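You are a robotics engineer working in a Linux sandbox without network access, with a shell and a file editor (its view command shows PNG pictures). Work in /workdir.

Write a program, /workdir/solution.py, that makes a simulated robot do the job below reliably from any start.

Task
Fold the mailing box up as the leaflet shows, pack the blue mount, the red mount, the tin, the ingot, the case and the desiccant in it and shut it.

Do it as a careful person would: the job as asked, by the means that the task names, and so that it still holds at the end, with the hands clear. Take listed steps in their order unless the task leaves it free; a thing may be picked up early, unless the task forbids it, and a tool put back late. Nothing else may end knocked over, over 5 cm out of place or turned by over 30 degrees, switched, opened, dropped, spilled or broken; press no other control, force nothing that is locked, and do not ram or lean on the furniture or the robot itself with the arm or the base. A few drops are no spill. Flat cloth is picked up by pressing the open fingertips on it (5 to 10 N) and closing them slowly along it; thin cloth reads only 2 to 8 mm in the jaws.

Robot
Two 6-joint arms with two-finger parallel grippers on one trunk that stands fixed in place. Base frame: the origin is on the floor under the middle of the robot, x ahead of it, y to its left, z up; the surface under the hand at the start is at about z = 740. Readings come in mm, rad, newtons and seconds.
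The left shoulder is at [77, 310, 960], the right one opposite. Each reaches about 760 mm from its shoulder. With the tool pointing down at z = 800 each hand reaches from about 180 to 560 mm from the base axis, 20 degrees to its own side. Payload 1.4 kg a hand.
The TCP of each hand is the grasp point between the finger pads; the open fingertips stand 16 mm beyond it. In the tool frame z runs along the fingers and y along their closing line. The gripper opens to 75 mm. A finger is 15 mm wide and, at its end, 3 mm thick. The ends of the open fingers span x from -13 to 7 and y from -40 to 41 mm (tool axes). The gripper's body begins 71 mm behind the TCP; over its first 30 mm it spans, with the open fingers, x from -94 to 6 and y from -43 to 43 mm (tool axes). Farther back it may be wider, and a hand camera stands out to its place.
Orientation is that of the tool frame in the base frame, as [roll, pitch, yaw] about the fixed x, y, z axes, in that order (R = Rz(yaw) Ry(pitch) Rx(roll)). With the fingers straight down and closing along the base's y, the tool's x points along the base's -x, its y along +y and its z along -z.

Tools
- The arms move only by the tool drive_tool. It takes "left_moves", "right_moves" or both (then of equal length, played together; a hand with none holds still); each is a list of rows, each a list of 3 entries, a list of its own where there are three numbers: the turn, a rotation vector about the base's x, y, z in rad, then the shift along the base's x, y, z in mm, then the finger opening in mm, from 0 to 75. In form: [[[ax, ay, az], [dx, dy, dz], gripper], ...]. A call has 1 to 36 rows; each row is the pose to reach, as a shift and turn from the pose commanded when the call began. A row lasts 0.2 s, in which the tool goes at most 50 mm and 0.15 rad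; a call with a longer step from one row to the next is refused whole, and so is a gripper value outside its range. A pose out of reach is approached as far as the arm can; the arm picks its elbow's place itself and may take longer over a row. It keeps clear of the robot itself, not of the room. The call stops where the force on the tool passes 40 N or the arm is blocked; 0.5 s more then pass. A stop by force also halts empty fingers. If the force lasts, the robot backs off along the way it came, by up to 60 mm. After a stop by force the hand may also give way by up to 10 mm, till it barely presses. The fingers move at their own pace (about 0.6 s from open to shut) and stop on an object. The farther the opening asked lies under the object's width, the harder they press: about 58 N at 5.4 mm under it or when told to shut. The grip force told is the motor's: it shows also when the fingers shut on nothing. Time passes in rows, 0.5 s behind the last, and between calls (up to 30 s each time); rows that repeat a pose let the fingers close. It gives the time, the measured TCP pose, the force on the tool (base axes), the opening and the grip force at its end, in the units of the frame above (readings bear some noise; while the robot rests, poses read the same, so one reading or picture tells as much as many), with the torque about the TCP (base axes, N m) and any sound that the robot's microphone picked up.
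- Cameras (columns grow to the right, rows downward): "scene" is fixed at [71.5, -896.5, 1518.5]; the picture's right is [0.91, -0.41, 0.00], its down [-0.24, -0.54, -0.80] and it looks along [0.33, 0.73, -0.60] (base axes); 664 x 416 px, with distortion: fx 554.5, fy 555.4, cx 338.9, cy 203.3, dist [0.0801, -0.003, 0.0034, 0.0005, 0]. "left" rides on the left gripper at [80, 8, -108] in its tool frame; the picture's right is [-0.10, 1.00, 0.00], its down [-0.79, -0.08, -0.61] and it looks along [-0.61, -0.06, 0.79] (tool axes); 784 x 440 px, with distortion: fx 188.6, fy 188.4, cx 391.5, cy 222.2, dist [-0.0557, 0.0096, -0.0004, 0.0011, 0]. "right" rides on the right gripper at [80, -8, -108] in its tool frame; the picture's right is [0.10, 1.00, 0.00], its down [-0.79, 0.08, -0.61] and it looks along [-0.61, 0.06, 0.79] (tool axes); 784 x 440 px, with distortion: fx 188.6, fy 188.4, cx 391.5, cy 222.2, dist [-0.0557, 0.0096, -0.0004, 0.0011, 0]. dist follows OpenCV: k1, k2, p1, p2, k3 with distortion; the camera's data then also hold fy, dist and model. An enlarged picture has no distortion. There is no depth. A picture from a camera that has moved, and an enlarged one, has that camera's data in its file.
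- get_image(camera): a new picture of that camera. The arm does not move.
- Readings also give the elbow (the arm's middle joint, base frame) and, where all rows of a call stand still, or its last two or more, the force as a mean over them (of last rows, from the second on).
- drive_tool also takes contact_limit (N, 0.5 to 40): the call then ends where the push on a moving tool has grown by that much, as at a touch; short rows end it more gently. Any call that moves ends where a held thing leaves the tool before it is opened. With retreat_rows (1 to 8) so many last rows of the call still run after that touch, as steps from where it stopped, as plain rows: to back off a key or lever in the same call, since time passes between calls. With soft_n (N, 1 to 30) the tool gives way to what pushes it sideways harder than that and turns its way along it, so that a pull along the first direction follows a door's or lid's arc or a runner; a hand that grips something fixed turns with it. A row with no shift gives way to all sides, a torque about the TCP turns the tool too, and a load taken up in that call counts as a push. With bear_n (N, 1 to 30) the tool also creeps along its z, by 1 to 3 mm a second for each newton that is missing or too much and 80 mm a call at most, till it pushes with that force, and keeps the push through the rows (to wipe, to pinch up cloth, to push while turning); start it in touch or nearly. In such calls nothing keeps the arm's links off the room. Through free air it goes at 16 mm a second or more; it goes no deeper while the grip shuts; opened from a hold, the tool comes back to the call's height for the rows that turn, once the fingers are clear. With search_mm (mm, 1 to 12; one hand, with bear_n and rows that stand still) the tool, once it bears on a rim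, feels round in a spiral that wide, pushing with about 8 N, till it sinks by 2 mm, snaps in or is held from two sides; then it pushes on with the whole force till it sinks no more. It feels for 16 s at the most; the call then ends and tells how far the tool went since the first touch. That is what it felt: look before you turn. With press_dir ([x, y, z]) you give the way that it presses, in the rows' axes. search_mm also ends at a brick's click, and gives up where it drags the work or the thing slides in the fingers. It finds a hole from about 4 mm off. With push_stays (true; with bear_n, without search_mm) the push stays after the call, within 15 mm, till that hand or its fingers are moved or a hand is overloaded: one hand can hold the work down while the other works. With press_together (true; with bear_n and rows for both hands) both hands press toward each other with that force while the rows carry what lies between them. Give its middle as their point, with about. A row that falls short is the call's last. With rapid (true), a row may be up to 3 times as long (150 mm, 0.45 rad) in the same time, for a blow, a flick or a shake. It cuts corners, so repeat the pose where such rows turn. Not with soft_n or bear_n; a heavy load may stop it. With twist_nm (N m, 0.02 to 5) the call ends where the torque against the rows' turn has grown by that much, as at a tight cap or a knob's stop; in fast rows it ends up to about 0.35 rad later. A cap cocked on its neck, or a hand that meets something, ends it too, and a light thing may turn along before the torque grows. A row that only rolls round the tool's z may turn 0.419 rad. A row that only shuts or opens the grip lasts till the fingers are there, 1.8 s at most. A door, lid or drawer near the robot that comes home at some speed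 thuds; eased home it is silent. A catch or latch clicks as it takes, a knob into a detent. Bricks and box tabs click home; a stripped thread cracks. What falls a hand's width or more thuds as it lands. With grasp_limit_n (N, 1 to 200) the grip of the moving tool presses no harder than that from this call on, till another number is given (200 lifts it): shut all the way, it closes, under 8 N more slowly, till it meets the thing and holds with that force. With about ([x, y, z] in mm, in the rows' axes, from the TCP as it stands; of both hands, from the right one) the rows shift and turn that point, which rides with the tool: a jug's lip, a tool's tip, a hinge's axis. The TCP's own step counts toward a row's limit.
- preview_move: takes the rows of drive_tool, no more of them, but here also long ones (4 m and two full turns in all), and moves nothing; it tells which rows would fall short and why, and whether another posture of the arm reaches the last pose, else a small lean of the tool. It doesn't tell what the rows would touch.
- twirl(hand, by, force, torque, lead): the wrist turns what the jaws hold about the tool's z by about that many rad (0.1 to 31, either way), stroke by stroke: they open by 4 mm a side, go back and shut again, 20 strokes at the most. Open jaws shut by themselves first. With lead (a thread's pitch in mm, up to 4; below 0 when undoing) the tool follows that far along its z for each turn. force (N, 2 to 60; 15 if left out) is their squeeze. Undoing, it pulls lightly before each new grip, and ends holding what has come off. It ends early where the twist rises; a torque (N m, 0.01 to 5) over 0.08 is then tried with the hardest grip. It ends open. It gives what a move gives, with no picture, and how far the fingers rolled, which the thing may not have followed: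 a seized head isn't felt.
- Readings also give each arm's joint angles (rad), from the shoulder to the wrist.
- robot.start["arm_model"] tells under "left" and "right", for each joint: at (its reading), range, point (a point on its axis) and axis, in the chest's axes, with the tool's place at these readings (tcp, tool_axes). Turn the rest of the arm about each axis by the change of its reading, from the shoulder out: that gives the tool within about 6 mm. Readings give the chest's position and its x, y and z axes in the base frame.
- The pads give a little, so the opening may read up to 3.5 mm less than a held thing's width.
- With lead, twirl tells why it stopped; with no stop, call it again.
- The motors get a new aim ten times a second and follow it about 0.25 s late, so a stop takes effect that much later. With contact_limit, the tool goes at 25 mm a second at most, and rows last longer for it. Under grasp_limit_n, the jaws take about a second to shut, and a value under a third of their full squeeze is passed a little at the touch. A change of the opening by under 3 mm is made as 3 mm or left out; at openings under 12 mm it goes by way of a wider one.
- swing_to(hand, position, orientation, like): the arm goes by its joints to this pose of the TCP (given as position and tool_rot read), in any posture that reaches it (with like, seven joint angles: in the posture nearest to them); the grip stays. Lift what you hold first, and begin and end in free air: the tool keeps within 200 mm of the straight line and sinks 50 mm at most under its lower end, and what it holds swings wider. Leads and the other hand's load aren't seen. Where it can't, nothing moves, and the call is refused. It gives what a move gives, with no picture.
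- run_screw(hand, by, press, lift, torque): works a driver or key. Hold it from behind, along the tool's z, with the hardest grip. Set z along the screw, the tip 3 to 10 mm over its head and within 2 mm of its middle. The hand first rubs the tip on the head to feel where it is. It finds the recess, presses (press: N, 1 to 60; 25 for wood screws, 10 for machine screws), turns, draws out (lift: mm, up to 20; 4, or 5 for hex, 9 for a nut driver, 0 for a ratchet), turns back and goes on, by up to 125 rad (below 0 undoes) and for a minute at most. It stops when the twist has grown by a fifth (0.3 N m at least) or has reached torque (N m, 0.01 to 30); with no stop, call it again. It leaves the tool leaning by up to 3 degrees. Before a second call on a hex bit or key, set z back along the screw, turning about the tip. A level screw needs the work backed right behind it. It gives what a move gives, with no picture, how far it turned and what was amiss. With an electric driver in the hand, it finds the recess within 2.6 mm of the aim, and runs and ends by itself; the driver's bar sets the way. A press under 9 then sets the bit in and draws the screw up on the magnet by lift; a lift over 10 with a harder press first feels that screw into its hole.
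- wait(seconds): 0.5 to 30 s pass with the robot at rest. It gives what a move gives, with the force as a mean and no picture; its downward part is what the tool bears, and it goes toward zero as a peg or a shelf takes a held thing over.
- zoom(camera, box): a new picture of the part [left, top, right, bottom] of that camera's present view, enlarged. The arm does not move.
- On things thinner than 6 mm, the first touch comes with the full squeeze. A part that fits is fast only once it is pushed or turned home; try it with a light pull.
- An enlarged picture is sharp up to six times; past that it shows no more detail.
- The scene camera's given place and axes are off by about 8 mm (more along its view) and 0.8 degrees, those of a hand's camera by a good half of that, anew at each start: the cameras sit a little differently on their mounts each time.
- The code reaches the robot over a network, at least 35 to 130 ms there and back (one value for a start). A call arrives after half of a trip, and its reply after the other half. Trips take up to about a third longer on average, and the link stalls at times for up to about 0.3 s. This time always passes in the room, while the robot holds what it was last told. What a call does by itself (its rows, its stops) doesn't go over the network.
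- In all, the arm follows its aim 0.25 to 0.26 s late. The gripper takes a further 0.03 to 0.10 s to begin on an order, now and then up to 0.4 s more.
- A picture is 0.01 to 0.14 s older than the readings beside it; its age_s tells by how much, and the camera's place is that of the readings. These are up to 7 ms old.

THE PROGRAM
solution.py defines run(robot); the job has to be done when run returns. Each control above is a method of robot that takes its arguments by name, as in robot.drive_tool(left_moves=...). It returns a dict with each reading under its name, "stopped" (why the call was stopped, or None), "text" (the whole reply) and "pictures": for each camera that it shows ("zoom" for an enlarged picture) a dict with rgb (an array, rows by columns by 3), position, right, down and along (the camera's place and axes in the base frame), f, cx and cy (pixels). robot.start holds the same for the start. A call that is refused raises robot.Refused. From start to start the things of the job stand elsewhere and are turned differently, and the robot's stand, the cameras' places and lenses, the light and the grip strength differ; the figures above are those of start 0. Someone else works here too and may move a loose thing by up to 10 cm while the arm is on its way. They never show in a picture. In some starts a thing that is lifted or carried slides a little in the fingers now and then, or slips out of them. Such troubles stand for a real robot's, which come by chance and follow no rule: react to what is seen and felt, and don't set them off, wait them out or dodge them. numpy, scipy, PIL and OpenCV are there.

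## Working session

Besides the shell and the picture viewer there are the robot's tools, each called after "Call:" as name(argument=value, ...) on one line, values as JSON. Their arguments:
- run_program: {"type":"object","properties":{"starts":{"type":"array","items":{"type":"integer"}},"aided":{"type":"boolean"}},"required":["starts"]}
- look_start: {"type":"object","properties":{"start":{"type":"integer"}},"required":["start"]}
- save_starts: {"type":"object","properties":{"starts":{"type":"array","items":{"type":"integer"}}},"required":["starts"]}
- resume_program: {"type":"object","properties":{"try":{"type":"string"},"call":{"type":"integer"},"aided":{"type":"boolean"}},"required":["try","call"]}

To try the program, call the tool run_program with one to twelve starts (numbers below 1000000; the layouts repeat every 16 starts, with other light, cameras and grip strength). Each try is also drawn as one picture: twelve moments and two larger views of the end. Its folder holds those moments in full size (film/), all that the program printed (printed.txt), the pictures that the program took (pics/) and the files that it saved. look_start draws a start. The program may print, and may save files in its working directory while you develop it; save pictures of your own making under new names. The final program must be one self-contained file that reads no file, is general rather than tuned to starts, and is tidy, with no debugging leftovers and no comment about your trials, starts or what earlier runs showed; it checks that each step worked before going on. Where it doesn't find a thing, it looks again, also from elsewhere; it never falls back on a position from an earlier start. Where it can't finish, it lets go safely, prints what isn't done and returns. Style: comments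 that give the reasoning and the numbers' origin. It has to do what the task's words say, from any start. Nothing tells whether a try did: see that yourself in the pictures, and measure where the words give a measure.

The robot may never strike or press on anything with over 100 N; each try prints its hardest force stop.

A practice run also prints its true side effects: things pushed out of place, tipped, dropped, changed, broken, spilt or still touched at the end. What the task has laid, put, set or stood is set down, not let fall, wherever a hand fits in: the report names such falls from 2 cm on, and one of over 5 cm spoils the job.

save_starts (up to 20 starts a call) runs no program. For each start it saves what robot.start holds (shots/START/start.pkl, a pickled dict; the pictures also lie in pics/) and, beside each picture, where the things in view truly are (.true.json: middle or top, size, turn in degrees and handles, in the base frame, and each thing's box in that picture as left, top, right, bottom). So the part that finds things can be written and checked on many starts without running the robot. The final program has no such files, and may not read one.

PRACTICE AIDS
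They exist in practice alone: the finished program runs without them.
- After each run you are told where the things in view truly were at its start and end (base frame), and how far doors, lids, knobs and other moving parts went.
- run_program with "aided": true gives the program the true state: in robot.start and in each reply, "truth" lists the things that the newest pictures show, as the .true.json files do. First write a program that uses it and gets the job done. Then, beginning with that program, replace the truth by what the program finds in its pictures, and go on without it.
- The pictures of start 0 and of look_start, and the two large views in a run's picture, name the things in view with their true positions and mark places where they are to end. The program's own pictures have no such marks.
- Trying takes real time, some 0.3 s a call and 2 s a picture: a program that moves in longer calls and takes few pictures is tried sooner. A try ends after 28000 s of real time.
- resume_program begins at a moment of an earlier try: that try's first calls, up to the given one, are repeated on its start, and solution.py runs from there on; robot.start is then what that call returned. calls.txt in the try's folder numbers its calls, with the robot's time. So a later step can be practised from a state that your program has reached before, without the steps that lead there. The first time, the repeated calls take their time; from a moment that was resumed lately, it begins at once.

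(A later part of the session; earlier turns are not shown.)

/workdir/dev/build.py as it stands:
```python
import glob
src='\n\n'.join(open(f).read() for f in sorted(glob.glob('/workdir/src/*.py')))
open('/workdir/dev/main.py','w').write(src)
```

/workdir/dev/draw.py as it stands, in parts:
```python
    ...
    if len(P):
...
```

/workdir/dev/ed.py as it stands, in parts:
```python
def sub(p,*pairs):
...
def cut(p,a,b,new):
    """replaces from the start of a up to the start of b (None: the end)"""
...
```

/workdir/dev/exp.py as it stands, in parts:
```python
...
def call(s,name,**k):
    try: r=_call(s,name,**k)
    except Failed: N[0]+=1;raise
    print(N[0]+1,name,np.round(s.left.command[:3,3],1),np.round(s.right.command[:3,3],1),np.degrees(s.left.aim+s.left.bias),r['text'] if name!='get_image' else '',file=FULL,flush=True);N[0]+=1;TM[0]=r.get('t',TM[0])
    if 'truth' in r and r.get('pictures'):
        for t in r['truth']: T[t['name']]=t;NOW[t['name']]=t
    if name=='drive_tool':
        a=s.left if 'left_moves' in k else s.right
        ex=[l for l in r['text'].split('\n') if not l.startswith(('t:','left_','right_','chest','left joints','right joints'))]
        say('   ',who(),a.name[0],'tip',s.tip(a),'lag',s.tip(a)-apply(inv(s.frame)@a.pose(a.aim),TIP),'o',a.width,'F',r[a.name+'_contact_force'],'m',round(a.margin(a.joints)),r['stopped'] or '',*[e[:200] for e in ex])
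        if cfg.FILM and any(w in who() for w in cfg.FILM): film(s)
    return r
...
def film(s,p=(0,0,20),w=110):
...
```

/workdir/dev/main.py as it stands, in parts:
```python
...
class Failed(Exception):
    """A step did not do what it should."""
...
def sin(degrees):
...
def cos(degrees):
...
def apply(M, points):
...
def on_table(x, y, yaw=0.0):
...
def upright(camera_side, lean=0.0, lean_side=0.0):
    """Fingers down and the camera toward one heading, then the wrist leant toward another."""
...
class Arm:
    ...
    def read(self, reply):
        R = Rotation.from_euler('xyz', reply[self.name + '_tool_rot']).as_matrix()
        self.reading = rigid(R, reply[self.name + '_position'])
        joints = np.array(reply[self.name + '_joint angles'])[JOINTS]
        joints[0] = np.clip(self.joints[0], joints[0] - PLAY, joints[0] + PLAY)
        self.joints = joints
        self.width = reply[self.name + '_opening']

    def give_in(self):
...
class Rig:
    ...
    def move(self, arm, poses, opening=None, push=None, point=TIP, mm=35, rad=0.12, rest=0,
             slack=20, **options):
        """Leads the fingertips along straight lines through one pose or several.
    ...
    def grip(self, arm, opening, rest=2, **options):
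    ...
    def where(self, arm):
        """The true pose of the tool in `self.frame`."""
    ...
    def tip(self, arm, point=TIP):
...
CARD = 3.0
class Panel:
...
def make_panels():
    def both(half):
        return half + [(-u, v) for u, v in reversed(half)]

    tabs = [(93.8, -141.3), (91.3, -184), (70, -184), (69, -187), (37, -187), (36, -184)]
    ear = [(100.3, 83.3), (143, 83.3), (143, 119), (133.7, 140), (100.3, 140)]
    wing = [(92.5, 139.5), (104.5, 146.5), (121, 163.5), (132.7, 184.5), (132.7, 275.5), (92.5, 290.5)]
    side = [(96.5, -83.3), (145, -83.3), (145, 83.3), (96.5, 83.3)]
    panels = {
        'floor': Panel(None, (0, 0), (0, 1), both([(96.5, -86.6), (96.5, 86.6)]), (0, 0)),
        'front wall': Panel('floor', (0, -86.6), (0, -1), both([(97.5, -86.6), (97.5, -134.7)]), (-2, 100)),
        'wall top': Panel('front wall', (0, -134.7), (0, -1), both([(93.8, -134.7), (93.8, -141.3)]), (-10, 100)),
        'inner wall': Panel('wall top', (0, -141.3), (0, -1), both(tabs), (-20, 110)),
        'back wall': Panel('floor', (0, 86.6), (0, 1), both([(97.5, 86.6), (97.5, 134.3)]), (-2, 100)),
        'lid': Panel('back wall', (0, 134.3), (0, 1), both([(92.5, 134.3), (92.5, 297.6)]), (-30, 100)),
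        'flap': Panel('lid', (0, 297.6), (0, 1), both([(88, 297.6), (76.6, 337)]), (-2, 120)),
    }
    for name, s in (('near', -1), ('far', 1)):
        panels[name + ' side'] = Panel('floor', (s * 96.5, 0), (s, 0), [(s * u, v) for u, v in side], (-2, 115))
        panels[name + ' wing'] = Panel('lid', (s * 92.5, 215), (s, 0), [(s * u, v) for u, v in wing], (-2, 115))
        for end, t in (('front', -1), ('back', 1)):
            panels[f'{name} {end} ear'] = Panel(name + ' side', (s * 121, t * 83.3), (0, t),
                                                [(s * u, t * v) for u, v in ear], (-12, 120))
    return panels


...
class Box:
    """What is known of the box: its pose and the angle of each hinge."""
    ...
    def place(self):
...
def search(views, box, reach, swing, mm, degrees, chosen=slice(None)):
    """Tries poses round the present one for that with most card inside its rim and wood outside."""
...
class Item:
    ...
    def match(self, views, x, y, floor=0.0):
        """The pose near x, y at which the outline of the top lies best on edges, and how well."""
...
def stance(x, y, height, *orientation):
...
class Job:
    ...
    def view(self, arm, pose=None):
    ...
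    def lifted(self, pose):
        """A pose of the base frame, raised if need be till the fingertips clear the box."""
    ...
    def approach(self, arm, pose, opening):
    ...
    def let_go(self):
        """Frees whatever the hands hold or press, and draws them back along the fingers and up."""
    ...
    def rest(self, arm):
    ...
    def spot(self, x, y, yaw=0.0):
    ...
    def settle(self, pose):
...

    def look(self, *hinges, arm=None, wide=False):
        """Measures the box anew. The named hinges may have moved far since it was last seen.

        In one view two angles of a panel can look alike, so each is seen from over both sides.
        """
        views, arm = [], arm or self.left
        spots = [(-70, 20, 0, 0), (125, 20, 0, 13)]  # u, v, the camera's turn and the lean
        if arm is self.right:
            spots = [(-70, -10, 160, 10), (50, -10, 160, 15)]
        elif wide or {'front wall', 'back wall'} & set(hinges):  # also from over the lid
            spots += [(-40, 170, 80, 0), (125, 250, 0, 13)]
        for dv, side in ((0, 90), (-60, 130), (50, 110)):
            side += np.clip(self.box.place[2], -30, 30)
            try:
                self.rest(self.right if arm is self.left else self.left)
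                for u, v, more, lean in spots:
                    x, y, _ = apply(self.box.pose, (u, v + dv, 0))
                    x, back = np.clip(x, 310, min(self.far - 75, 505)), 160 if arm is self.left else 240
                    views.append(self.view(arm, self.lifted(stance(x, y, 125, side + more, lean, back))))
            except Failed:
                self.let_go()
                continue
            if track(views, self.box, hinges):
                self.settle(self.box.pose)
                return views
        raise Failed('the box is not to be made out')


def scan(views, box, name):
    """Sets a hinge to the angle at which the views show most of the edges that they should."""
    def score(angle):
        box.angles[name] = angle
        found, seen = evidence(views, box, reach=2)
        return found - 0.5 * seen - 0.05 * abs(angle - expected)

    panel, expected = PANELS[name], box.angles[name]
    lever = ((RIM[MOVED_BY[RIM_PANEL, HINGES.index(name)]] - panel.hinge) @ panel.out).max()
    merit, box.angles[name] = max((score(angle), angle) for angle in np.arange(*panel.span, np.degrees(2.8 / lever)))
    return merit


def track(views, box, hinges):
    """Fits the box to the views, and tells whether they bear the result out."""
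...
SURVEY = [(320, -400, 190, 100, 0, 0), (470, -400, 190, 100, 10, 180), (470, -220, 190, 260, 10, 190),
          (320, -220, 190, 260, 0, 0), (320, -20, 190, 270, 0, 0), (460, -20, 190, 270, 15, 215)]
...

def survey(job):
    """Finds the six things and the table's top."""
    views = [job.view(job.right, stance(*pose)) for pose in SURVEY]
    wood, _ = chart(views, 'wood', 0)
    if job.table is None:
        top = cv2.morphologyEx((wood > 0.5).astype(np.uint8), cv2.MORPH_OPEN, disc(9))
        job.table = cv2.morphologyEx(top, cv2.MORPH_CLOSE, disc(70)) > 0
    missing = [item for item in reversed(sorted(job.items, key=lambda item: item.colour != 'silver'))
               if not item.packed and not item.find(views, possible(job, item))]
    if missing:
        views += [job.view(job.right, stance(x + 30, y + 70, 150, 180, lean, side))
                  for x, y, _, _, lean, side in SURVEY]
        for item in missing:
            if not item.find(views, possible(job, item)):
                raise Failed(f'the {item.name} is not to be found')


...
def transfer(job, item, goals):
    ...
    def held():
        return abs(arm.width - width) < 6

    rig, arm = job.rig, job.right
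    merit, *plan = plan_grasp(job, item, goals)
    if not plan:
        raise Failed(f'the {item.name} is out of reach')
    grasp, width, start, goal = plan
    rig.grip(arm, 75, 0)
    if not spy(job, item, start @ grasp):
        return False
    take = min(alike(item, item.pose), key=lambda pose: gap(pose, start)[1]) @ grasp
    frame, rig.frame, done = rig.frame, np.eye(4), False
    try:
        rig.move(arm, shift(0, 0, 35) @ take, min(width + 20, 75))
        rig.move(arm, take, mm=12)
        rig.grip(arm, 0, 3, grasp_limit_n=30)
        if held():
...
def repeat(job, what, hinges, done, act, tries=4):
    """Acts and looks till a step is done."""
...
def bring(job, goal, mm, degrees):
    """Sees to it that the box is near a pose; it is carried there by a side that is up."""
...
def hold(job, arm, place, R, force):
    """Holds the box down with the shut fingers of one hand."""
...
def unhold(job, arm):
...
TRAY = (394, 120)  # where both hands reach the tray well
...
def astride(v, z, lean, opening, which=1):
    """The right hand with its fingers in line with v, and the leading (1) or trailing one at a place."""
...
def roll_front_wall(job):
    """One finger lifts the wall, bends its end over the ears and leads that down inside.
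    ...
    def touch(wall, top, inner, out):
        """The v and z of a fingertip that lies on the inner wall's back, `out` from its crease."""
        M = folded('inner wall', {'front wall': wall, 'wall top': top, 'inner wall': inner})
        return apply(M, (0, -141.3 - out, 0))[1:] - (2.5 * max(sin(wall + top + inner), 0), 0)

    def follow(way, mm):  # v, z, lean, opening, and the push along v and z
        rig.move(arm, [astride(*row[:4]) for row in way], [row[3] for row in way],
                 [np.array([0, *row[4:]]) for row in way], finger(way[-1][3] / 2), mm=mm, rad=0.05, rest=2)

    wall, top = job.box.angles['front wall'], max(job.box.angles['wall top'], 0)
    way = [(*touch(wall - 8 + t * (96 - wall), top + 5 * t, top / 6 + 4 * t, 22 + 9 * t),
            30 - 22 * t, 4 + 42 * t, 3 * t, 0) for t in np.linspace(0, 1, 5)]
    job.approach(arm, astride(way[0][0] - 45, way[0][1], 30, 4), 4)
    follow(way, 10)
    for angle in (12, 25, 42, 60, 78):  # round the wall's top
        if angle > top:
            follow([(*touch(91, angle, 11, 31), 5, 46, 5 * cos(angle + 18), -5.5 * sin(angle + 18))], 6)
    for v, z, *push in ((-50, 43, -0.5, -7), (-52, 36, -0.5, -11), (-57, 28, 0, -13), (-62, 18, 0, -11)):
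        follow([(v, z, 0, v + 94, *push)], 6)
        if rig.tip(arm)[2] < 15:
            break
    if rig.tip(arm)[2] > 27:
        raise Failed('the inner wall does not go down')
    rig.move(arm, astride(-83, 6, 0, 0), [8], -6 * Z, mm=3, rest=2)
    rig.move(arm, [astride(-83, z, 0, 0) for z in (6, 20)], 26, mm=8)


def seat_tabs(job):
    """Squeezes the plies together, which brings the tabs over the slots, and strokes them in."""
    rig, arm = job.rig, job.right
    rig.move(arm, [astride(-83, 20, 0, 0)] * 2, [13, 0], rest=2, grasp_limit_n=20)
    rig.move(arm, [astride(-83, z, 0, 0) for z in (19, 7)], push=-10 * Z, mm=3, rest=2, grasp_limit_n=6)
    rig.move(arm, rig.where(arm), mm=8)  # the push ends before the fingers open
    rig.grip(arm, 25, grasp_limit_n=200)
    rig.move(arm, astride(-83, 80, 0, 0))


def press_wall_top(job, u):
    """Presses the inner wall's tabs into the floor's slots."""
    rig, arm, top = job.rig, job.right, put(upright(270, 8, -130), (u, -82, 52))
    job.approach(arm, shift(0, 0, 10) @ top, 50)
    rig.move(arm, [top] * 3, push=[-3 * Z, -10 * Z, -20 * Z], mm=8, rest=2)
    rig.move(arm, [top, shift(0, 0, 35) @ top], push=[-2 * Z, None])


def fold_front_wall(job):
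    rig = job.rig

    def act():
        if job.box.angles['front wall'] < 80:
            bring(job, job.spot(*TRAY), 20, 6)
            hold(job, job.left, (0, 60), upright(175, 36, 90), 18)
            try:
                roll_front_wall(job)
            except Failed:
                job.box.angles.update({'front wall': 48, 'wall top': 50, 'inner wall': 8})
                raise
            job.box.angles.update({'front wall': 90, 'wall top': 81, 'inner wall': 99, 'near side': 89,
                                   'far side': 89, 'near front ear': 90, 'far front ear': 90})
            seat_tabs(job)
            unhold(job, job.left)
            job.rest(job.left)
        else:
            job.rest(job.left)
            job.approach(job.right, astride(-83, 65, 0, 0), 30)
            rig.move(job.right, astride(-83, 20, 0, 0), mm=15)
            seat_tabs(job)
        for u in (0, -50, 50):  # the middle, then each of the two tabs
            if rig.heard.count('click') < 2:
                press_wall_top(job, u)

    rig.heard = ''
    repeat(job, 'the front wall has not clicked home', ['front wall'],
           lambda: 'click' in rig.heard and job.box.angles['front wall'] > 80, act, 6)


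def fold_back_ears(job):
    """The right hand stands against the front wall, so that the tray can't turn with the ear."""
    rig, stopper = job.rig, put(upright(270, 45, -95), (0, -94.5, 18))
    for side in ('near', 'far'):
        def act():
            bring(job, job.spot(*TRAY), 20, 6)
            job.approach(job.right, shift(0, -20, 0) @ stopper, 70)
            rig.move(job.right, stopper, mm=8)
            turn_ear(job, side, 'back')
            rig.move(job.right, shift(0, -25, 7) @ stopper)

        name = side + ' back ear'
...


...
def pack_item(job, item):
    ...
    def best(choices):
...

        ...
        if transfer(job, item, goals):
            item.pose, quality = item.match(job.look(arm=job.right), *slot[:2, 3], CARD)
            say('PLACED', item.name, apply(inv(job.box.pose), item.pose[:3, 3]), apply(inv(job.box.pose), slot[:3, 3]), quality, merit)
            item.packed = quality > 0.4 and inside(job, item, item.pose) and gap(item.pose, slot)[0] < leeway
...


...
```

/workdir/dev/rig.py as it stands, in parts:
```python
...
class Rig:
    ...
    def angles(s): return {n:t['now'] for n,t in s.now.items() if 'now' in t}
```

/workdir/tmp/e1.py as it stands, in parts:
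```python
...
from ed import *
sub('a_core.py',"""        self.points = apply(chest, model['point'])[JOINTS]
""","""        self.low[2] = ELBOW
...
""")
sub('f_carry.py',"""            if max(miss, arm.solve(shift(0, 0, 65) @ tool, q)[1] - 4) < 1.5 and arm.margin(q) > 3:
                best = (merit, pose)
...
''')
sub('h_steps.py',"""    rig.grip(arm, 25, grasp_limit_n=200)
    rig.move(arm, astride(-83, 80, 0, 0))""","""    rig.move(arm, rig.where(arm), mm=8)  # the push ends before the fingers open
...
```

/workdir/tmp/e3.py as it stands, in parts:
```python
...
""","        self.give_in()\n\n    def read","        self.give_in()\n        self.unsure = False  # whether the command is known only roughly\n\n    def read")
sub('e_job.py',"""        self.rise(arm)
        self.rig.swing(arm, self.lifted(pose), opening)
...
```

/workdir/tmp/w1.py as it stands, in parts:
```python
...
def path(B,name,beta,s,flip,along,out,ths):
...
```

Call:
resume_program(try="093_start131", call=367, aided=true)

```text
start 131: the program ran to its end; ended at 669 s after 41 calls; force stops 0; side effects: none; picture: runs/094_start131/film.png
truly, at the start (base frame, mm): mailing box middle [439.0, 158.0, 741.0], turned 25.0 degrees; blue mount middle [504.0, -249.0, 749.0], turned -175.0 degrees; mailing box inside top [439.0, 160.0, 743.0], turned 25.0 degrees; red mount middle [375.0, -230.0, 749.0], turned 161.0 degrees; tin middle [355.0, -140.0, 750.0], turned -3.0 degrees; ingot middle [619.0, -74.0, 748.0], turned -90.0 degrees; case middle [486.0, -177.0, 749.0], turned 17.0 degrees; desiccant middle [719.0, -162.0, 751.0], turned 105.0 degrees; mailing box left side middle [330.0, 108.0, 741.0], turned to 0.0 degrees (shut 90.0, open 0.0); mailing box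 left front ear middle [377.0, 6.0, 741.0], turned to -0.0 degrees (shut 90.0, open 0.0); mailing box left back ear middle [284.0, 208.0, 741.0], turned to 0.0 degrees (shut 90.0, open 0.0); mailing box front wall middle [486.0, 57.0, 741.0], turned to -0.0 degrees (shut 90.0, open 0.0); mailing box wall top middle [497.0, 32.0, 741.0], turned to -0.0 degrees (shut 90.0, open 0.0); mailing box inner wall middle [508.0, 8.0, 741.0], turned to -0.0 degrees (shut 90.0, open 0.0); mailing box back wall middle [393.0, 259.0, 741.0], turned to -0.0 degrees (shut 90.0, open 0.0); mailing box left lid wing middle [248.0, 312.0, 741.0], turned to 0.0 degrees (shut 90.0, open 0.0)
truly, at the end (base frame, mm): mailing box middle [390.0, 128.0, 741.0], turned 1.0 degrees; blue mount middle [504.0, -249.0, 749.0], turned -175.0 degrees; mailing box inside top [390.0, 130.0, 743.0], turned 1.0 degrees; red mount middle [375.0, -230.0, 749.0], turned 161.0 degrees; tin middle [355.0, -140.0, 750.0], turned -3.0 degrees; ingot middle [619.0, -74.0, 748.0], turned -90.0 degrees; case middle [486.0, -177.0, 749.0], turned 17.0 degrees; desiccant middle [719.0, -162.0, 751.0], turned 105.0 degrees; mailing box wall top middle [391.0, 45.0, 791.0], turned to 70.4 degrees (shut 90.0, open 0.0); mailing box inner wall middle [391.0, 49.0, 768.0], turned to 105.9 degrees (shut 90.0, open 0.0); mailing box front wall middle [391.0, 41.0, 766.0], turned to 89.5 degrees (shut 90.0, open 0.0); mailing box right front ear middle [459.0, 46.0, 766.0], turned to 89.6 degrees (shut 90.0, open 0.0); mailing box right side middle [487.0, 129.0, 766.0], turned to 88.3 degrees (shut 90.0, open 0.0); mailing box left side middle [293.0, 127.0, 766.0], turned to 88.3 degrees (shut 90.0, open 0.0); mailing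 box back wall middle [388.0, 239.0, 741.0], turned to -0.0 degrees (shut 90.0, open 0.0); mailing box lid flap middle [386.0, 445.0, 742.0], turned to 0.0 degrees (shut 90.0, open 0.0)
truly, parts that move: mailing box left side turns from 90 (shut) to 0 (open) degrees: 0 at the start, -0.4 to 145.9 on the way, 88.3 at the end; mailing box left front ear turns from 90 (shut) to 0 (open) degrees: -0 at the start, -22.5 to 146 on the way, 89.6 at the end; mailing box left back ear turns from 90 (shut) to 0 (open) degrees: 0 at the start, -22.9 to 0.2 on the way, -9.1 at the end; mailing box front wall turns from 90 (shut) to 0 (open) degrees: -0 at the start, -1.4 to 90.8 on the way, 89.5 at the end; mailing box wall top turns from 90 (shut) to 0 (open) degrees: -0 at the start, -0.1 to 97.9 on the way, 70.4 at the end; mailing box inner wall turns from 90 (shut) to 0 (open) degrees: -0 at the start, -0 to 110.8 on the way, 105.9 at the end; mailing box back wall turns from 90 (shut) to 0 (open) degrees: -0 at the start, -2 to 0.4 on the way, -0 at the end; mailing box left lid wing turns from 90 (shut) to 0 (open) degrees: 0 at the start, 0 to 0.1 on the way, 0 at the end
```

```bash
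cd /workdir; grep 'probe\|film\|LOOK' runs/094_start131/log.txt | sed 's/  */ /g; s/.ns.:[^}]*//; s/moved.*ev//' | cut -c1-150
```

```text
[320 624s] STEP probe cpu 1
[322 627s] look:927<probe l tip [-67.7 19.9 123.5] lag [ 2.3 -0.1 -1.5] o 74.5 F [5.0, -2.9, -0.2] m 30 
[325 630s] look:927<probe l tip [105.1 17.4 125.7] lag [-1.5 -2.8 0.7] o 74.5 F [-2.1, 0.4, 0.6] m 32 
[328 634s] look:927<probe l tip [-38. 169. 122.9] lag [ 2. -1. -2.1] o 74.5 F [4.6, -0.5, -0.5] m 29 
[331 639s] look:927<probe l tip [106.3 249.1 126.2] lag [-2.7 -1.1 1.2] o 74.5 F [-1.5, -0.9, 0.6] m 20 
[333 640s] LOOK look:931<probe True [399.6 125.3 0.9]  [758.4 824. ] {'front wall': (90, 89.7), 'wall top': (81, 70.2), 'inner wall': (99, 107.4)} 0.9
[334 644s] rest:901<probe l tip [-63.3 324.2 206.7] lag [ 1.3 -1.6 -3.3] o 74.5 F [-2.8, -0.9, -5.7] m 10 
[335 644s] film {} [390.0, 128.0, 742.0] 1.0
[337 649s] probe:15<do r tip [ 1.8 -84. 79.1] lag [ 1.8 -2. 0.5] o 49.7 F [-8.8, -9.2, -1.0] m 28 
[338 650s] probe:15<do r tip [ 1.7 -83.1 64.4] lag [ 1.7 -1.1 2.4] o 49.7 F [2.6, 2.6, 2.6] m 30 
[339 652s] probe:17<do r tip [ -1.2 -84.7 52.7] lag [-1.2 -2.7 0.7] o 49.7 F [2.9, 1.6, 5.7] m 32 
[340 652s] film {'fw': 89.7, 'wt': 70.2, 'iw': 107.3, } [390.0, 128.0, 742.0] 1.0
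[341 653s] probe:17<do r tip [ -2.2 -85.3 51.2] lag [-2.2 -3.3 -0.8] o 49.7 F [3.1, 2.9, 10.2] m 32 
[342 653s] film {'fw': 89.7, 'wt': 70.3, 'iw': 107.0, } [390.0, 128.0, 741.0] 1.0
[343 655s] probe:17<do r tip [ -2.8 -84.7 50.9] lag [-2.8 -2.7 -1.1] o 49.7 F [1.1, 1.3, 15.8] m 32 
[344 655s] film {'fw': 89.7, 'wt': 70.4, 'iw': 106.8, } [390.0, 128.0, 741.0] 1.0
[345 656s] probe:17<do r tip [ -4.7 -83.7 49.5] lag [-4.7 -1.7 -2.5] o 49.7 F [0.6, -0.6, 19.8] m 32 
[346 656s] film {'fw': 89.6, 'wt': 70.5, 'iw': 106.6, } [390.0, 128.0, 741.0] 1.0
[347 657s] probe:17<do r tip [ -5.6 -83.6 48.3] lag [-5.6 -1.6 -3.7] o 49.7 F [0.5, -2.0, 23.9] m 31 
[348 657s] film {'fw': 89.6, 'wt': 70.7, 'iw': 106.4, } [390.0, 128.0, 741.0] 1.0
[349 659s] probe:17<do r tip [ -6.9 -85.4 45.6] lag [-6.9 -3.3 -6.4] o 49.3 F [2.2, 1.2, 28.8] m 31 
[350 659s] film {'fw': 89.6, 'wt': 70.8, 'iw': 106.3, } [390.0, 128.0, 741.0] 1.0
[351 661s] probe:21<do r tip [ -4.9 -89.9 47.8] lag [-4.9 -7.9 -4.2] o 49.7 F [1.2, 2.2, 21.3] m 31 
[352 661s] film {'fw': 89.5, 'wt': 70.8, 'iw': 106.1, 'bw': -1.6, } [390.0, 128.0, 743.0] 1.0
[353 663s] probe:21<do r tip [ -4.7 -83.2 49.1] lag [-4.6 -1.2 -2.9] o 49.7 F [1.0, -4.2, 20.9] m 32 
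[354 663s] film {'fw': 89.7, 'wt': 70.8, 'iw': 106.0, } [390.0, 128.0, 741.0] 1.0
[355 665s] probe:21<do r tip [ -2.1 -85.4 48.6] lag [-2. -3.4 -3.4] o 49.7 F [-3.7, -3.3, 21.2] m 32 
[356 665s] film {'fw': 89.6, 'wt': 70.8, 'iw': 105.8, } [390.0, 128.0, 741.0] 1.0
[357 667s] probe:21<do r tip [ -6.4 -85.6 48.7] lag [-6.4 -3.6 -3.4] o 49.3 F [3.4, -2.6, 21.3] m 31 
[358 667s] film {'fw': 89.5, 'wt': 70.8, 'iw': 105.6, } [390.0, 128.0, 741.0] 1.0
[359 669s] probe:22<do r tip [ 0.7 -84.6 83.3] lag [ 0.7 -2.6 -3.7] o 49.7 F [-3.0, -5.1, -2.9] m 26 
[360 669s] film {'fw': 89.5, 'wt': 70.4, 'iw': 105.9, } [390.0, 128.0, 741.0] 1.0
```

```bash
cd /workdir; cat > dev/cfg.py <<'E'
FILM=[]
TOL=8
NEXT='end'
CAMS=['right']
CK='093_start131/ck_fold_front_wall'
from main import *
import main as m
def probe(job):
    rig,arm=job.rig,job.right
    job.box.angles.update({'front wall': 90, 'wall top': 81, 'inner wall': 99, 'near side': 89,'far side': 89, 'near front ear': 90, 'far front ear': 90})
    job.look('front wall')
    job.rest(job.left)
    job.approach(job.right, astride(-83, 65, 0, 0), 30)
    rig.move(job.right, astride(-83, 25, 0, 0), mm=15);m.film(rig)
    rig.grip(arm,14);m.film(rig)
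    for n in (4,6,8,11,15,20,30):
        rig.grip(arm,0,grasp_limit_n=n);m.film(rig)
    for n in (15,8,4):
        rig.grip(arm,0,grasp_limit_n=n);m.film(rig)
    rig.grip(arm,25,grasp_limit_n=200);m.film(rig)
def steps(m,S,first): return [probe]
E
sed -i "s/'o',a.width,'F'/'o',a.width,'g',r[a.name+'_grip_force'],'F'/" dev/exp.py; python3 dev/build.py
```

```text
(no output)
```

Call:
resume_program(try="093_start131", call=367, aided=true)

```text
start 131: the program ran to its end; ended at 667 s after 57 calls; force stops 0; side effects: rt box inner is still touched; picture: runs/095_start131/film.png
truly, at the start (base frame, mm): mailing box middle [439.0, 158.0, 741.0], turned 25.0 degrees; blue mount middle [504.0, -249.0, 749.0], turned -175.0 degrees; mailing box inside top [439.0, 160.0, 743.0], turned 25.0 degrees; red mount middle [375.0, -230.0, 749.0], turned 161.0 degrees; tin middle [355.0, -140.0, 750.0], turned -3.0 degrees; ingot middle [619.0, -74.0, 748.0], turned -90.0 degrees; case middle [486.0, -177.0, 749.0], turned 17.0 degrees; desiccant middle [719.0, -162.0, 751.0], turned 105.0 degrees; mailing box left side middle [330.0, 108.0, 741.0], turned to 0.0 degrees (shut 90.0, open 0.0); mailing box left front ear middle [377.0, 6.0, 741.0], turned to -0.0 degrees (shut 90.0, open 0.0); mailing box left back ear middle [284.0, 208.0, 741.0], turned to 0.0 degrees (shut 90.0, open 0.0); mailing box front wall middle [486.0, 57.0, 741.0], turned to -0.0 degrees (shut 90.0, open 0.0); mailing box wall top middle [497.0, 32.0, 741.0], turned to -0.0 degrees (shut 90.0, open 0.0); mailing box inner wall middle [508.0, 8.0, 741.0], turned to -0.0 degrees (shut 90.0, open 0.0); mailing box back wall middle [393.0, 259.0, 741.0], turned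 to -0.0 degrees (shut 90.0, open 0.0); mailing box left lid wing middle [248.0, 312.0, 741.0], turned to 0.0 degrees (shut 90.0, open 0.0)
truly, at the end (base frame, mm): mailing box middle [390.0, 125.0, 742.0], turned 1.0 degrees; blue mount middle [504.0, -249.0, 749.0], turned -175.0 degrees; mailing box inside top [390.0, 127.0, 743.0], turned 1.0 degrees; red mount middle [375.0, -230.0, 749.0], turned 161.0 degrees; tin middle [355.0, -140.0, 750.0], turned -3.0 degrees; ingot middle [619.0, -74.0, 748.0], turned -90.0 degrees; case middle [486.0, -177.0, 749.0], turned 17.0 degrees; desiccant middle [719.0, -162.0, 751.0], turned 105.0 degrees; mailing box wall top middle [391.0, 40.0, 791.0], turned to 67.6 degrees (shut 90.0, open 0.0); mailing box inner wall middle [391.0, 54.0, 771.0], turned to 87.0 degrees (shut 90.0, open 0.0); mailing box front wall middle [391.0, 38.0, 766.0], turned to 87.7 degrees (shut 90.0, open 0.0); mailing box right front ear middle [459.0, 43.0, 766.0], turned to 89.4 degrees (shut 90.0, open 0.0); mailing box left front ear middle [323.0, 41.0, 766.0], turned to 89.4 degrees (shut 90.0, open 0.0); mailing box right side middle [487.0, 127.0, 766.0], turned to 88.3 degrees (shut 90.0, open 0.0); mailing box left side middle [293.0, 124.0, 766.0], turned to 88.3 degrees (shut 90.0, open 0.0); mailing box back wall middle [388.0, 236.0, 742.0], turned to -0.1 degrees (shut 90.0, open 0.0)
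truly, parts that move: mailing box left side turns from 90 (shut) to 0 (open) degrees: 0 at the start, 0 to 88.3 on the way, 88.3 at the end; mailing box left front ear turns from 90 (shut) to 0 (open) degrees: -0 at the start, -0 to 89.6 on the way, 89.4 at the end; mailing box left back ear turns from 90 (shut) to 0 (open) degrees: 0 at the start, -9.1 to 0 on the way, -9.1 at the end; mailing box front wall turns from 90 (shut) to 0 (open) degrees: -0 at the start, -0 to 90 on the way, 87.7 at the end; mailing box wall top turns from 90 (shut) to 0 (open) degrees: -0 at the start, -0 to 70.2 on the way, 67.6 at the end; mailing box inner wall turns from 90 (shut) to 0 (open) degrees: -0 at the start, -0 to 110.7 on the way, 87 at the end; mailing box back wall turns from 90 (shut) to 0 (open) degrees: -0 at the start, -0.2 to -0 on the way, -0.1 at the end; mailing box left lid wing turns from 90 (shut) to 0 (open) degrees: 0 at the start, 0 to 0 on the way, 0 at the end
```

```bash
cd /workdir; cat > dev/pf.sh <<'E'
#!/bin/bash
# pf.sh RUNDIR pattern: moves and film lines
grep "${2:-probe}\|film\|LOOK\|RAISE" /workdir/runs/$1/log.txt | grep -v '\]  *look\|\]  *rest' | sed 's/  */ /g; s/, .ns.:[^}]*//; s/moved.*ev//; s/<do//; s/<act//; s/lag \[[^]]*\]//; s/\[\([0-9]*\) [0-9]*s\]/\1/; s/ m [0-9-]* / /; s/.\([a-z]*\).: /\1 /g; s/stops so far.*//' | cut -c1-${3:-140} | awk '/ film /{sub(/^[0-9]* film/,"  ->");printf "%s",$0;next}{printf "\n%s",$0}END{print ""}'
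E
chmod +x dev/pf.sh; dev/pf.sh 095_start131
```

```text
320 STEP probe cpu 0
333 LOOK look:931<probe True [399.7 125.2 0.9]  [730.6 801. ] {'frontwall (89, 89.7), 'walltop (81, 70.2), 'innerwall (99, 107.4)} 1.0s
336 probe:13 r tip [ -0.4 -82.3 81.8]  o 29.9 g 0.0 F [1.1, 0.5, -0.4] 
337 probe:13 r tip [ -0.2 -81.9 69.8]  o 29.9 g 0.1 F [0.7, -0.4, 1.3] 
338 probe:14 r tip [ 1.1 -81.2 28.7]  o 29.9 g 0.0 F [-7.2, -8.1, 0.5]   -> {fw 89.7, wt 70.2, iw 107.4} [390.0, 128.0, 742.0] 1.0
341 probe:15 r tip [ 1.8 -82.1 27.9]  o 14.0 g 0.1 F [0.2, 0.5, 0.1]   -> {fw 89.7, wt 70.2, iw 107.4} [390.0, 128.0, 742.0] 1.0
344 probe:17 r tip [ 2.1 -81.9 27.4]  o 8.6 g 23.0 F [1.5, 0.2, 0.3]   -> {fw 90.0, wt 69.3, iw 110.7} [390.0, 128.0, 742.0] 1.0
347 probe:17 r tip [ 2.1 -81.9 27.4]  o 8.6 g 22.7 F [1.2, 2.8, 0.6]   -> {fw 90.0, wt 69.3, iw 110.7} [390.0, 128.0, 742.0] 1.0
350 probe:17 r tip [ 2.1 -81.9 27.4]  o 8.6 g 23.4 F [1.4, 1.2, 1.4]   -> {fw 90.0, wt 69.3, iw 110.7} [390.0, 128.0, 742.0] 1.0
353 probe:17 r tip [ 1.9 -81.6 27.4]  o 8.6 g 22.5 F [1.9, 1.7, 0.6]   -> {fw 90.0, wt 69.3, iw 110.7} [390.0, 128.0, 742.0] 1.0
356 probe:17 r tip [ 1.9 -81.6 27.4]  o 8.6 g 23.4 F [1.9, 0.7, 0.9]   -> {fw 90.0, wt 69.3, iw 110.7} [390.0, 128.0, 742.0] 1.0
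359 probe:17 r tip [ 1.9 -81.6 27.4]  o 8.6 g 23.1 F [1.6, 1.1, 0.1]   -> {fw 90.0, wt 69.3, iw 110.7} [390.0, 128.0, 742.0] 1.0
362 probe:17 r tip [ 1.4 -82. 27. ]  o 8.6 g 27.2 F [2.8, 2.0, 0.5]   -> {fw 90.0, wt 69.3, iw 110.7} [390.0, 127.0, 742.0] 1.0
365 probe:19 r tip [ 1.8 -81.7 27.5]  o 9.0 g 17.8 F [-3.2, -2.9, -0.2]   -> {fw 90.0, wt 69.3, iw 110.7} [390.0, 127.0, 742.0] 1.0
368 probe:19 r tip [ 1.9 -81.5 27.4]  o 9.4 g 7.3 F [2.1, 1.7, 0.5]   -> {fw 90.0, wt 69.5, iw 110.3} [390.0, 127.0, 742.0] 1.0
371 probe:19 r tip [ 1.9 -81.5 27.4]  o 9.4 g 6.8 F [2.0, 2.0, 0.7]   -> {fw 90.0, wt 69.5, iw 110.3} [390.0, 127.0, 742.0] 1.0
374 probe:20 r tip [ 1.8 -81.1 27.7]  o 25.2 g 0.3 F [-2.4, -2.3, 0.6]   -> {fw 87.7, wt 67.6, iw 87.1} [390.0, 125.0, 742.0] 1.0
```

```bash
cd /workdir; cat > dev/cfg.py <<'E'
FILM=[]
TOL=8
NEXT='end'
CAMS=['right']
CK='093_start131/ck_fold_front_wall'
from main import *
import main as m
def probe(job):
    rig,arm=job.rig,job.right
    job.box.angles.update({'front wall': 90, 'wall top': 81, 'inner wall': 99, 'near side': 89,'far side': 89, 'near front ear': 90, 'far front ear': 90})
    job.look('front wall')
    job.rest(job.left)
    job.approach(job.right, astride(-83, 65, 0, 0), 30)
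    rig.move(job.right, astride(-83, 28, 0, 0), mm=15)
    rig.grip(arm,14)
    rig.grip(arm,0,grasp_limit_n=20)
    rig.grip(arm,0,grasp_limit_n=6);m.film(rig)
    for f in (6,10,14,18,22,26):
        rig.move(arm,astride(-83,28,0,0),push=-f*Z,mm=4,rest=3);m.film(rig)
        if rig.tip(arm)[2]<10: break
    rig.move(arm, rig.where(arm), mm=8);m.film(rig)
    rig.grip(arm,25,grasp_limit_n=200);m.film(rig)
    rig.move(arm, astride(-83, 80, 0, 0));m.film(rig)
def steps(m,S,first): return [probe]
E
```

```text
(no output)
```

Call:
resume_program(try="093_start131", call=367, aided=true)

```text
start 131: the program ran to its end; ended at 669 s after 45 calls; force stops 0; side effects: none; picture: runs/096_start131/film.png
truly, at the start (base frame, mm): mailing box middle [439.0, 158.0, 741.0], turned 25.0 degrees; blue mount middle [504.0, -249.0, 749.0], turned -175.0 degrees; mailing box inside top [439.0, 160.0, 743.0], turned 25.0 degrees; red mount middle [375.0, -230.0, 749.0], turned 161.0 degrees; tin middle [355.0, -140.0, 750.0], turned -3.0 degrees; ingot middle [619.0, -74.0, 748.0], turned -90.0 degrees; case middle [486.0, -177.0, 749.0], turned 17.0 degrees; desiccant middle [719.0, -162.0, 751.0], turned 105.0 degrees; mailing box left side middle [330.0, 108.0, 741.0], turned to 0.0 degrees (shut 90.0, open 0.0); mailing box left front ear middle [377.0, 6.0, 741.0], turned to -0.0 degrees (shut 90.0, open 0.0); mailing box left back ear middle [284.0, 208.0, 741.0], turned to 0.0 degrees (shut 90.0, open 0.0); mailing box front wall middle [486.0, 57.0, 741.0], turned to -0.0 degrees (shut 90.0, open 0.0); mailing box wall top middle [497.0, 32.0, 741.0], turned to -0.0 degrees (shut 90.0, open 0.0); mailing box inner wall middle [508.0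, 8.0, 741.0], turned to -0.0 degrees (shut 90.0, open 0.0); mailing box back wall middle [393.0, 259.0, 741.0], turned to -0.0 degrees (shut 90.0, open 0.0); mailing box left lid wing middle [248.0, 312.0, 741.0], turned to 0.0 degrees (shut 90.0, open 0.0)
truly, at the end (base frame, mm): mailing box middle [388.0, 123.0, 741.0], turned 1.0 degrees; blue mount middle [504.0, -249.0, 749.0], turned -175.0 degrees; mailing box inside top [388.0, 125.0, 743.0], turned 1.0 degrees; red mount middle [375.0, -230.0, 749.0], turned 161.0 degrees; tin middle [355.0, -140.0, 750.0], turned -3.0 degrees; ingot middle [619.0, -74.0, 748.0], turned -90.0 degrees; case middle [486.0, -177.0, 749.0], turned 17.0 degrees; desiccant middle [719.0, -162.0, 751.0], turned 105.0 degrees; mailing box wall top middle [389.0, 39.0, 790.0], turned to 82.5 degrees (shut 90.0, open 0.0); mailing box inner wall middle [389.0, 43.0, 767.0], turned to 96.6 degrees (shut 90.0, open 0.0); mailing box front wall middle [390.0, 36.0, 766.0], turned to 89.4 degrees (shut 90.0, open 0.0); mailing box right front ear middle [457.0, 41.0, 766.0], turned to 89.6 degrees (shut 90.0, open 0.0); mailing box left front ear middle [322.0, 38.0, 766.0], turned to 89.6 degrees (shut 90.0, open 0.0); mailing box right side middle [485.0, 125.0, 766.0], turned to 88.8 degrees (shut 90.0, open 0.0); mailing box left side middle [291.0, 121.0, 766.0], turned to 88.8 degrees (shut 90.0, open 0.0); mailing box back wall middle [386.0, 234.0, 741.0], turned to -0.0 degrees (shut 90.0, open 0.0)
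truly, parts that move: mailing box left side turns from 90 (shut) to 0 (open) degrees: 0 at the start, 0 to 88.8 on the way, 88.8 at the end; mailing box left front ear turns from 90 (shut) to 0 (open) degrees: -0 at the start, -0 to 89.6 on the way, 89.6 at the end; mailing box left back ear turns from 90 (shut) to 0 (open) degrees: 0 at the start, -9.1 to 0 on the way, -9.1 at the end; mailing box front wall turns from 90 (shut) to 0 (open) degrees: -0 at the start, -0 to 90 on the way, 89.4 at the end; mailing box wall top turns from 90 (shut) to 0 (open) degrees: -0 at the start, -0 to 83.3 on the way, 82.5 at the end; mailing box inner wall turns from 90 (shut) to 0 (open) degrees: -0 at the start, -0 to 110.7 on the way, 96.6 at the end; mailing box back wall turns from 90 (shut) to 0 (open) degrees: -0 at the start, -0.2 to -0 on the way, -0 at the end; mailing box left lid wing turns from 90 (shut) to 0 (open) degrees: 0 at the start, 0 to 0 on the way, 0 at the end
```

```bash
cd /workdir; dev/pf.sh 096_start131
```

```text
320 STEP probe cpu 0
333 LOOK look:931<probe True [399.9 125.5 0.9]  [770.6 853. ] {'frontwall (89, 89.7), 'walltop (81, 70.2), 'innerwall (99, 107.4)} 1.0s
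336 probe:13 r tip [ -0.8 -82.8 81.5]  o 29.9 g 0.0 F [-6.0, -6.3, -1.0] 
337 probe:13 r tip [ -0.5 -82.5 67.4]  o 29.9 g 0.1 F [9.5, 8.6, 0.2] 
338 probe:14 r tip [ 0.5 -81.9 30.6]  o 29.9 g 0.1 F [-10.9, -11.6, 0.9] 
339 probe:15 r tip [ 0.9 -82.6 30.1]  o 14.0 g 0.0 F [-2.1, -1.4, 1.0] 
340 probe:16 r tip [ 2.4 -81. 31.3]  o 9.0 g 16.5 F [-1.7, -1.9, 0.0] 
341 probe:17 r tip [ 2.6 -81.3 31.3]  o 9.4 g 8.6 F [-0.7, -2.7, -0.6]   -> {fw 90.0, wt 69.4, iw 110.2} [390.0, 128.0, 742.0] 1.0
344 probe:19 r tip [ 2.1 -82.1 29.6]  o 9.4 g 9.0 F [-1.7, -1.8, 5.9]   -> {fw 89.9, wt 71.0, iw 108.8} [390.0, 128.0, 742.0] 1.0
347 probe:19 r tip [ 1.9 -82.8 28.1]  o 9.4 g 9.5 F [1.3, 1.8, 10.3]   -> {fw 89.7, wt 76.7, iw 103.5} [390.0, 128.0, 742.0] 1.0
350 probe:19 r tip [ 2.5 -82.8 27.3]  o 9.4 g 9.5 F [1.3, 1.9, 13.8]hear click, click  -> {fw 89.6, wt 80.4, iw 100.0} [390.0, 128.0, 742.0] 1.0
353 probe:19 r tip [ -2.2 -89. 4.2]  o 9.4 g 4.5 F [-0.9, -1.6, 9.6]   -> {fw 89.6, wt 83.3, iw 97.2} [388.0, 123.0, 741.0] 1.0
356 probe:21 r tip [ -1.6 -87.2 4.6]  o 9.4 g 4.3 F [-1.7, -0.9, 1.0]   -> {fw 89.5, wt 83.3, iw 97.2} [388.0, 123.0, 741.0] 1.0
359 probe:22 r tip [ -1.4 -86.9 4.4]  o 25.6 g 0.0 F [-2.8, -2.8, 0.5]   -> {fw 89.4, wt 82.5, iw 96.6} [388.0, 123.0, 741.0] 1.0
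362 probe:23 r tip [ -0.5 -83.2 75.5]  o 25.6 g 0.1 F [6.9, 5.5, 0.0]   -> {fw 89.4, wt 82.5, iw 96.6} [388.0, 123.0, 741.0] 1.0
```

```bash
cd /workdir; for r in 131:336 135:358 138:415 139:360 113:354; do n=${r#*:}; python3 - <<E
import re
t=open('runs/093_start${r%:*}/full.txt').read()
for k in range($n,$n+3):
    i=t.index('\n%d drive_tool'%k);s=t[i:i+1500]
    print(k,re.search(r'right_opening: (\S+)',s)[1],re.search(r'right_grip_force: (\S+)',s)[1],end=' | ')
print()
E
done
```

```text
336 8.6 29.3 | 337 8.6 29.8 | 338 8.6 29.2 | 
358 8.7 18.7 | 359 8.7 18.7 | 360 8.7 18.8 | 
415 9.0 17.2 | 416 9.4 5.6 | 417 9.2 5.2 | 
360 9.0 24.8 | 361 9.0 25.0 | 362 9.0 25.4 | 
354 9.0 22.1 | 355 9.0 22.1 | 356 9.0 22.1 | 
```

```bash
cd /workdir; python3 - <<'E'
import sys;sys.path.insert(0,'dev')
from ed import *
sub('a_core.py',"""        self.width = reply[self.name + '_opening']
""","""        self.width, self.squeeze = reply[self.name + '_opening'], reply[self.name + '_grip_force']
""")
sub('b_box.py',"both([(88, 297.6), (76.6, 337)]), (-2, 120))","both([(88, 297.6), (76.6, 337)]), (-2, 92))")
cut('h_steps.py',"    wall, top = job.box.angles['front wall'], max(job.box.angles['wall top'], 0)\n","    for v, z, *push in ((-50","""    wall, top = job.box.angles['front wall'], max(job.box.angles['wall top'], 0)
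    if job.box.angles['inner wall'] < 30:
        way = [(*touch(wall - 8 + t * (96 - wall), top + 5 * t, top / 6 + 4 * t, 22 + 9 * t),
                30 - 22 * t, 4 + 42 * t, 3 * t, 0) for t in np.linspace(0, 1, 5)]
        job.approach(arm, astride(way[0][0] - 45, way[0][1], 30, 4), 4)
        follow(way, 10)
        for angle in (12, 25, 42, 60, 78):  # round the wall's top
            if angle > top:
                follow([(*touch(91, angle, 11, 31), 5, 46, 5 * cos(angle + 18), -5.5 * sin(angle + 18))], 6)
    else:  # its end is curled from an earlier roll, so the other finger raises it by its outside
        job.approach(arm, astride(-140, 30, 48, 75, -1), 75)
        way = ((-125, 26, 48, 75), (-92, 32, 40, 70), (-91, 40, 20, 52), (-92, 42, 8, 44))
        rig.move(arm, [astride(*row, -1) for row in way], [row[3] for row in way], 3 * Y, mm=8, rad=0.05)
""")
cut('h_steps.py',"    rig.move(arm, [astride(-83, z, 0, 0) for z in (6, 20)], 26, mm=8)\n","def press_wall_top",'''    rig.move(arm, [astride(-83, z, 0, 0) for z in (6, 20)], 26, mm=8)


def seat_tabs(job):
    """Squeezes the plies together, which brings the tabs over the slots, and strokes them in.

    The grip is eased first: under a hard one the inner wall would stick to the ears.
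    """
    rig, arm, start = job.rig, job.right, astride(-83, 28, 0, 0)
    for _ in range(3):
        rig.move(arm, start, 14, mm=8)
        rig.grip(arm, 0, grasp_limit_n=20)
        rig.grip(arm, 0, grasp_limit_n=6)
        # The tabs take about 14 N, and the pads slide at twice the grip.
        for force in (10, 14, 18, 23) if arm.squeeze > 12 else (10, 14, 18):
            if rig.heard.count('click') < 2 and rig.tip(arm)[2] > 18:
                rig.move(arm, start, push=-force * Z, mm=4, rest=3)
        rig.move(arm, rig.where(arm), mm=8)  # the push ends before the fingers open
        if 'click' in rig.heard:
            break
    rig.grip(arm, 25, grasp_limit_n=200)
    rig.move(arm, astride(-83, 80, 0, 0))


''')
cut('h_steps.py',"def fold_front_wall(job):","def fold_back_ears",'''def fold_front_wall(job):
    def curl():
        """Finds how far a wall that has sprung open keeps the bends of an earlier roll."""
        views = job.look('front wall')
        boxes = [Box(job.box.pose, {**job.box.angles, 'wall top': top, 'inner wall': inner})
                 for top, inner in ((0, 0), (25, 4), (50, 8), (50, 36), (50, 64))]
        job.box = max(boxes, key=lambda box: scan(views, box, 'front wall'))

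    def act():
        if job.box.angles['front wall'] < 80:
            if job.box.angles['wall top'] > 20:
                curl()
            bring(job, job.spot(*TRAY), 20, 6)
            hold(job, job.left, (0, 60), upright(175, 36, 90), 18)
            try:
                roll_front_wall(job)
            except Failed:
                job.box.angles.update({'front wall': 48, 'wall top': 50, 'inner wall': 8})
                raise
            job.box.angles.update({'front wall': 90, 'wall top': 81, 'inner wall': 99, 'near side': 89,
                                   'far side': 89, 'near front ear': 90, 'far front ear': 90})
            seat_tabs(job)
            unhold(job, job.left)
        else:
            job.rest(job.left)
            job.approach(job.right, astride(-83, 65, 0, 0), 50)
            rig.move(job.right, astride(-83, 28, 0, 0), mm=15)
            seat_tabs(job)
        for u in (-50, 50):  # over each of the two tabs
            if rig.heard.count('click') == 1:
                job.rest(job.left)
                press_wall_top(job, u)

    rig = job.rig
    rig.heard = ''
    repeat(job, 'the front wall has not clicked home', ['front wall'],
           lambda: 'click' in rig.heard and job.box.angles['front wall'] > 80, act, 6)


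''')
cut('e_job.py',"    def look(self","def scan",'''    def look(self, *hinges, wide=False):
        """Measures the box anew. The named hinges may have moved far since it was last seen.

        In one view two angles of a panel can look alike, so each is seen from over both sides.
        """
        views, spots = [], [(-70, 20, 0, 0), (125, 20, 0, 13)]  # u, v, the camera's turn and the lean
        if wide or {'front wall', 'back wall'} & set(hinges):  # also from over the lid
            spots += [(-40, 170, 80, 0), (125, 250, 0, 13)]
        for dv, side in ((0, 90), (-60, 130), (50, 110)):
            side += np.clip(self.box.place[2], -30, 30)
            try:
                self.rest(self.right)
                for u, v, more, lean in spots:
                    x, y, _ = apply(self.box.pose, (u, v + dv, 0))
                    x = np.clip(x, 310, min(self.far - 75, 505))
                    views.append(self.view(self.left, self.lifted(stance(x, y, 125, side + more, lean, 160))))
            except Failed:
                self.let_go()
                continue
            if track(views, self.box, hinges):
                self.settle(self.box.pose)
                return views
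        raise Failed('the box is not to be made out')


''')
sub('h_steps.py',"item.match(job.look(arm=job.right), *slot[:2, 3], CARD)","item.match(job.look(), *slot[:2, 3], CARD)",
"""    job.look(arm=job.right)
""","")
sub('f_carry.py',"""    views = [job.view(job.right, stance(*pose)) for pose in SURVEY]
""","""    job.rest(job.left)
    views = [job.view(job.right, stance(*pose)) for pose in SURVEY]
""","""    job.rest(job.left)
    survey(job)
""","""    survey(job)
""","""    rig.grip(arm, 75, 0)
""","""    job.rest(job.left)
    rig.grip(arm, 75, 0)
""")
E
cat > dev/cfg.py <<'E'
FILM=['roll_front_wall','follow']
TOL=8
NEXT='end'
CAMS=['right']
CK='093_start131/ck_fold_front_wall'
from main import *
import main as m
def probe(job):
    job.box.angles.update({'front wall': 90, 'wall top': 81, 'inner wall': 99, 'near side': 89,'far side': 89, 'near front ear': 90, 'far front ear': 90})
    job.box.pose=on_table(397,112,1)
    job.look('front wall')
    m.fold_front_wall(job)
def steps(m,S,first): return [probe]
E
python3 dev/build.py; sed -n '400,403p' runs/093_start131/calls.txt
```

```text
400 687.3 s drive_tool
401 688.3 s wait
402 688.4 s get_image
403 693.4 s drive_tool
```

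Call:
resume_program(try="093_start131", call=401, aided=true)

```text
start 131: the program ran to its end; ended at 788 s after 74 calls; force stops 0; side effects: none; picture: runs/097_start131/film.png
truly, at the start (base frame, mm): mailing box middle [439.0, 158.0, 741.0], turned 25.0 degrees; blue mount middle [504.0, -249.0, 749.0], turned -175.0 degrees; mailing box inside top [439.0, 160.0, 743.0], turned 25.0 degrees; red mount middle [375.0, -230.0, 749.0], turned 161.0 degrees; tin middle [355.0, -140.0, 750.0], turned -3.0 degrees; ingot middle [619.0, -74.0, 748.0], turned -90.0 degrees; case middle [486.0, -177.0, 749.0], turned 17.0 degrees; desiccant middle [719.0, -162.0, 751.0], turned 105.0 degrees; mailing box left side middle [330.0, 108.0, 741.0], turned to 0.0 degrees (shut 90.0, open 0.0); mailing box left front ear middle [377.0, 6.0, 741.0], turned to -0.0 degrees (shut 90.0, open 0.0); mailing box left back ear middle [284.0, 208.0, 741.0], turned to 0.0 degrees (shut 90.0, open 0.0); mailing box front wall middle [486.0, 57.0, 741.0], turned to -0.0 degrees (shut 90.0, open 0.0); mailing box wall top middle [497.0, 32.0, 741.0], turned to -0.0 degrees (shut 90.0, open 0.0); mailing box inner wall middle [508.0, 8.0, 741.0], turned to -0.0 degrees (shut 90.0, open 0.0); mailing box back wall middle [393.0, 259.0, 741.0], turned to -0.0 degrees (shut 90.0, open 0.0); mailing box left lid wing middle [248.0, 312.0, 741.0], turned to 0.0 degrees (shut 90.0, open 0.0)
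truly, at the end (base frame, mm): mailing box middle [388.0, 113.0, 741.0], turned 1.0 degrees; blue mount middle [504.0, -249.0, 749.0], turned -175.0 degrees; mailing box inside top [388.0, 114.0, 743.0], turned 1.0 degrees; red mount middle [375.0, -230.0, 749.0], turned 161.0 degrees; tin middle [355.0, -140.0, 750.0], turned -3.0 degrees; ingot middle [619.0, -74.0, 748.0], turned -90.0 degrees; case middle [486.0, -177.0, 749.0], turned 17.0 degrees; desiccant middle [719.0, -162.0, 751.0], turned 105.0 degrees; mailing box right lid wing middle [494.0, 334.0, 742.0], turned to 0.5 degrees (shut 90.0, open 0.0); mailing box lid middle [384.0, 329.0, 742.0], turned to -0.1 degrees (shut 90.0, open 0.0); mailing box right back ear middle [488.0, 224.0, 765.0], turned to -11.6 degrees (shut 90.0, open 0.0); mailing box lid flap middle [382.0, 430.0, 742.0], turned to 0.1 degrees (shut 90.0, open 0.0); mailing box back wall middle [386.0, 223.0, 742.0], turned to 0.1 degrees (shut 90.0, open 0.0); mailing box left lid wing middle [273.0, 330.0, 742.0], turned to 0.0 degrees (shut 90.0, open 0.0); mailing box right side middle [485.0, 114.0, 766.0], turned to 88.7 degrees (shut 90.0, open 0.0); mailing box left back ear middle [284.0, 221.0, 765.0], turned to -9.0 degrees (shut 90.0, open 0.0)
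truly, parts that move: mailing box left side turns from 90 (shut) to 0 (open) degrees: 0 at the start, 0 to 90.3 on the way, 88.7 at the end; mailing box left front ear turns from 90 (shut) to 0 (open) degrees: -0 at the start, -0 to 89.6 on the way, 89.6 at the end; mailing box left back ear turns from 90 (shut) to 0 (open) degrees: 0 at the start, -9.1 to 0 on the way, -9 at the end; mailing box front wall turns from 90 (shut) to 0 (open) degrees: -0 at the start, -0 to 90 on the way, 89.5 at the end; mailing box wall top turns from 90 (shut) to 0 (open) degrees: -0 at the start, -0 to 80.5 on the way, 80 at the end; mailing box inner wall turns from 90 (shut) to 0 (open) degrees: -0 at the start, -0 to 110 on the way, 99 at the end; mailing box back wall turns from 90 (shut) to 0 (open) degrees: -0 at the start, -0.3 to 1.3 on the way, 0.1 at the end; mailing box left lid wing turns from 90 (shut) to 0 (open) degrees: 0 at the start, 0 to 0 on the way, 0 at the end
```

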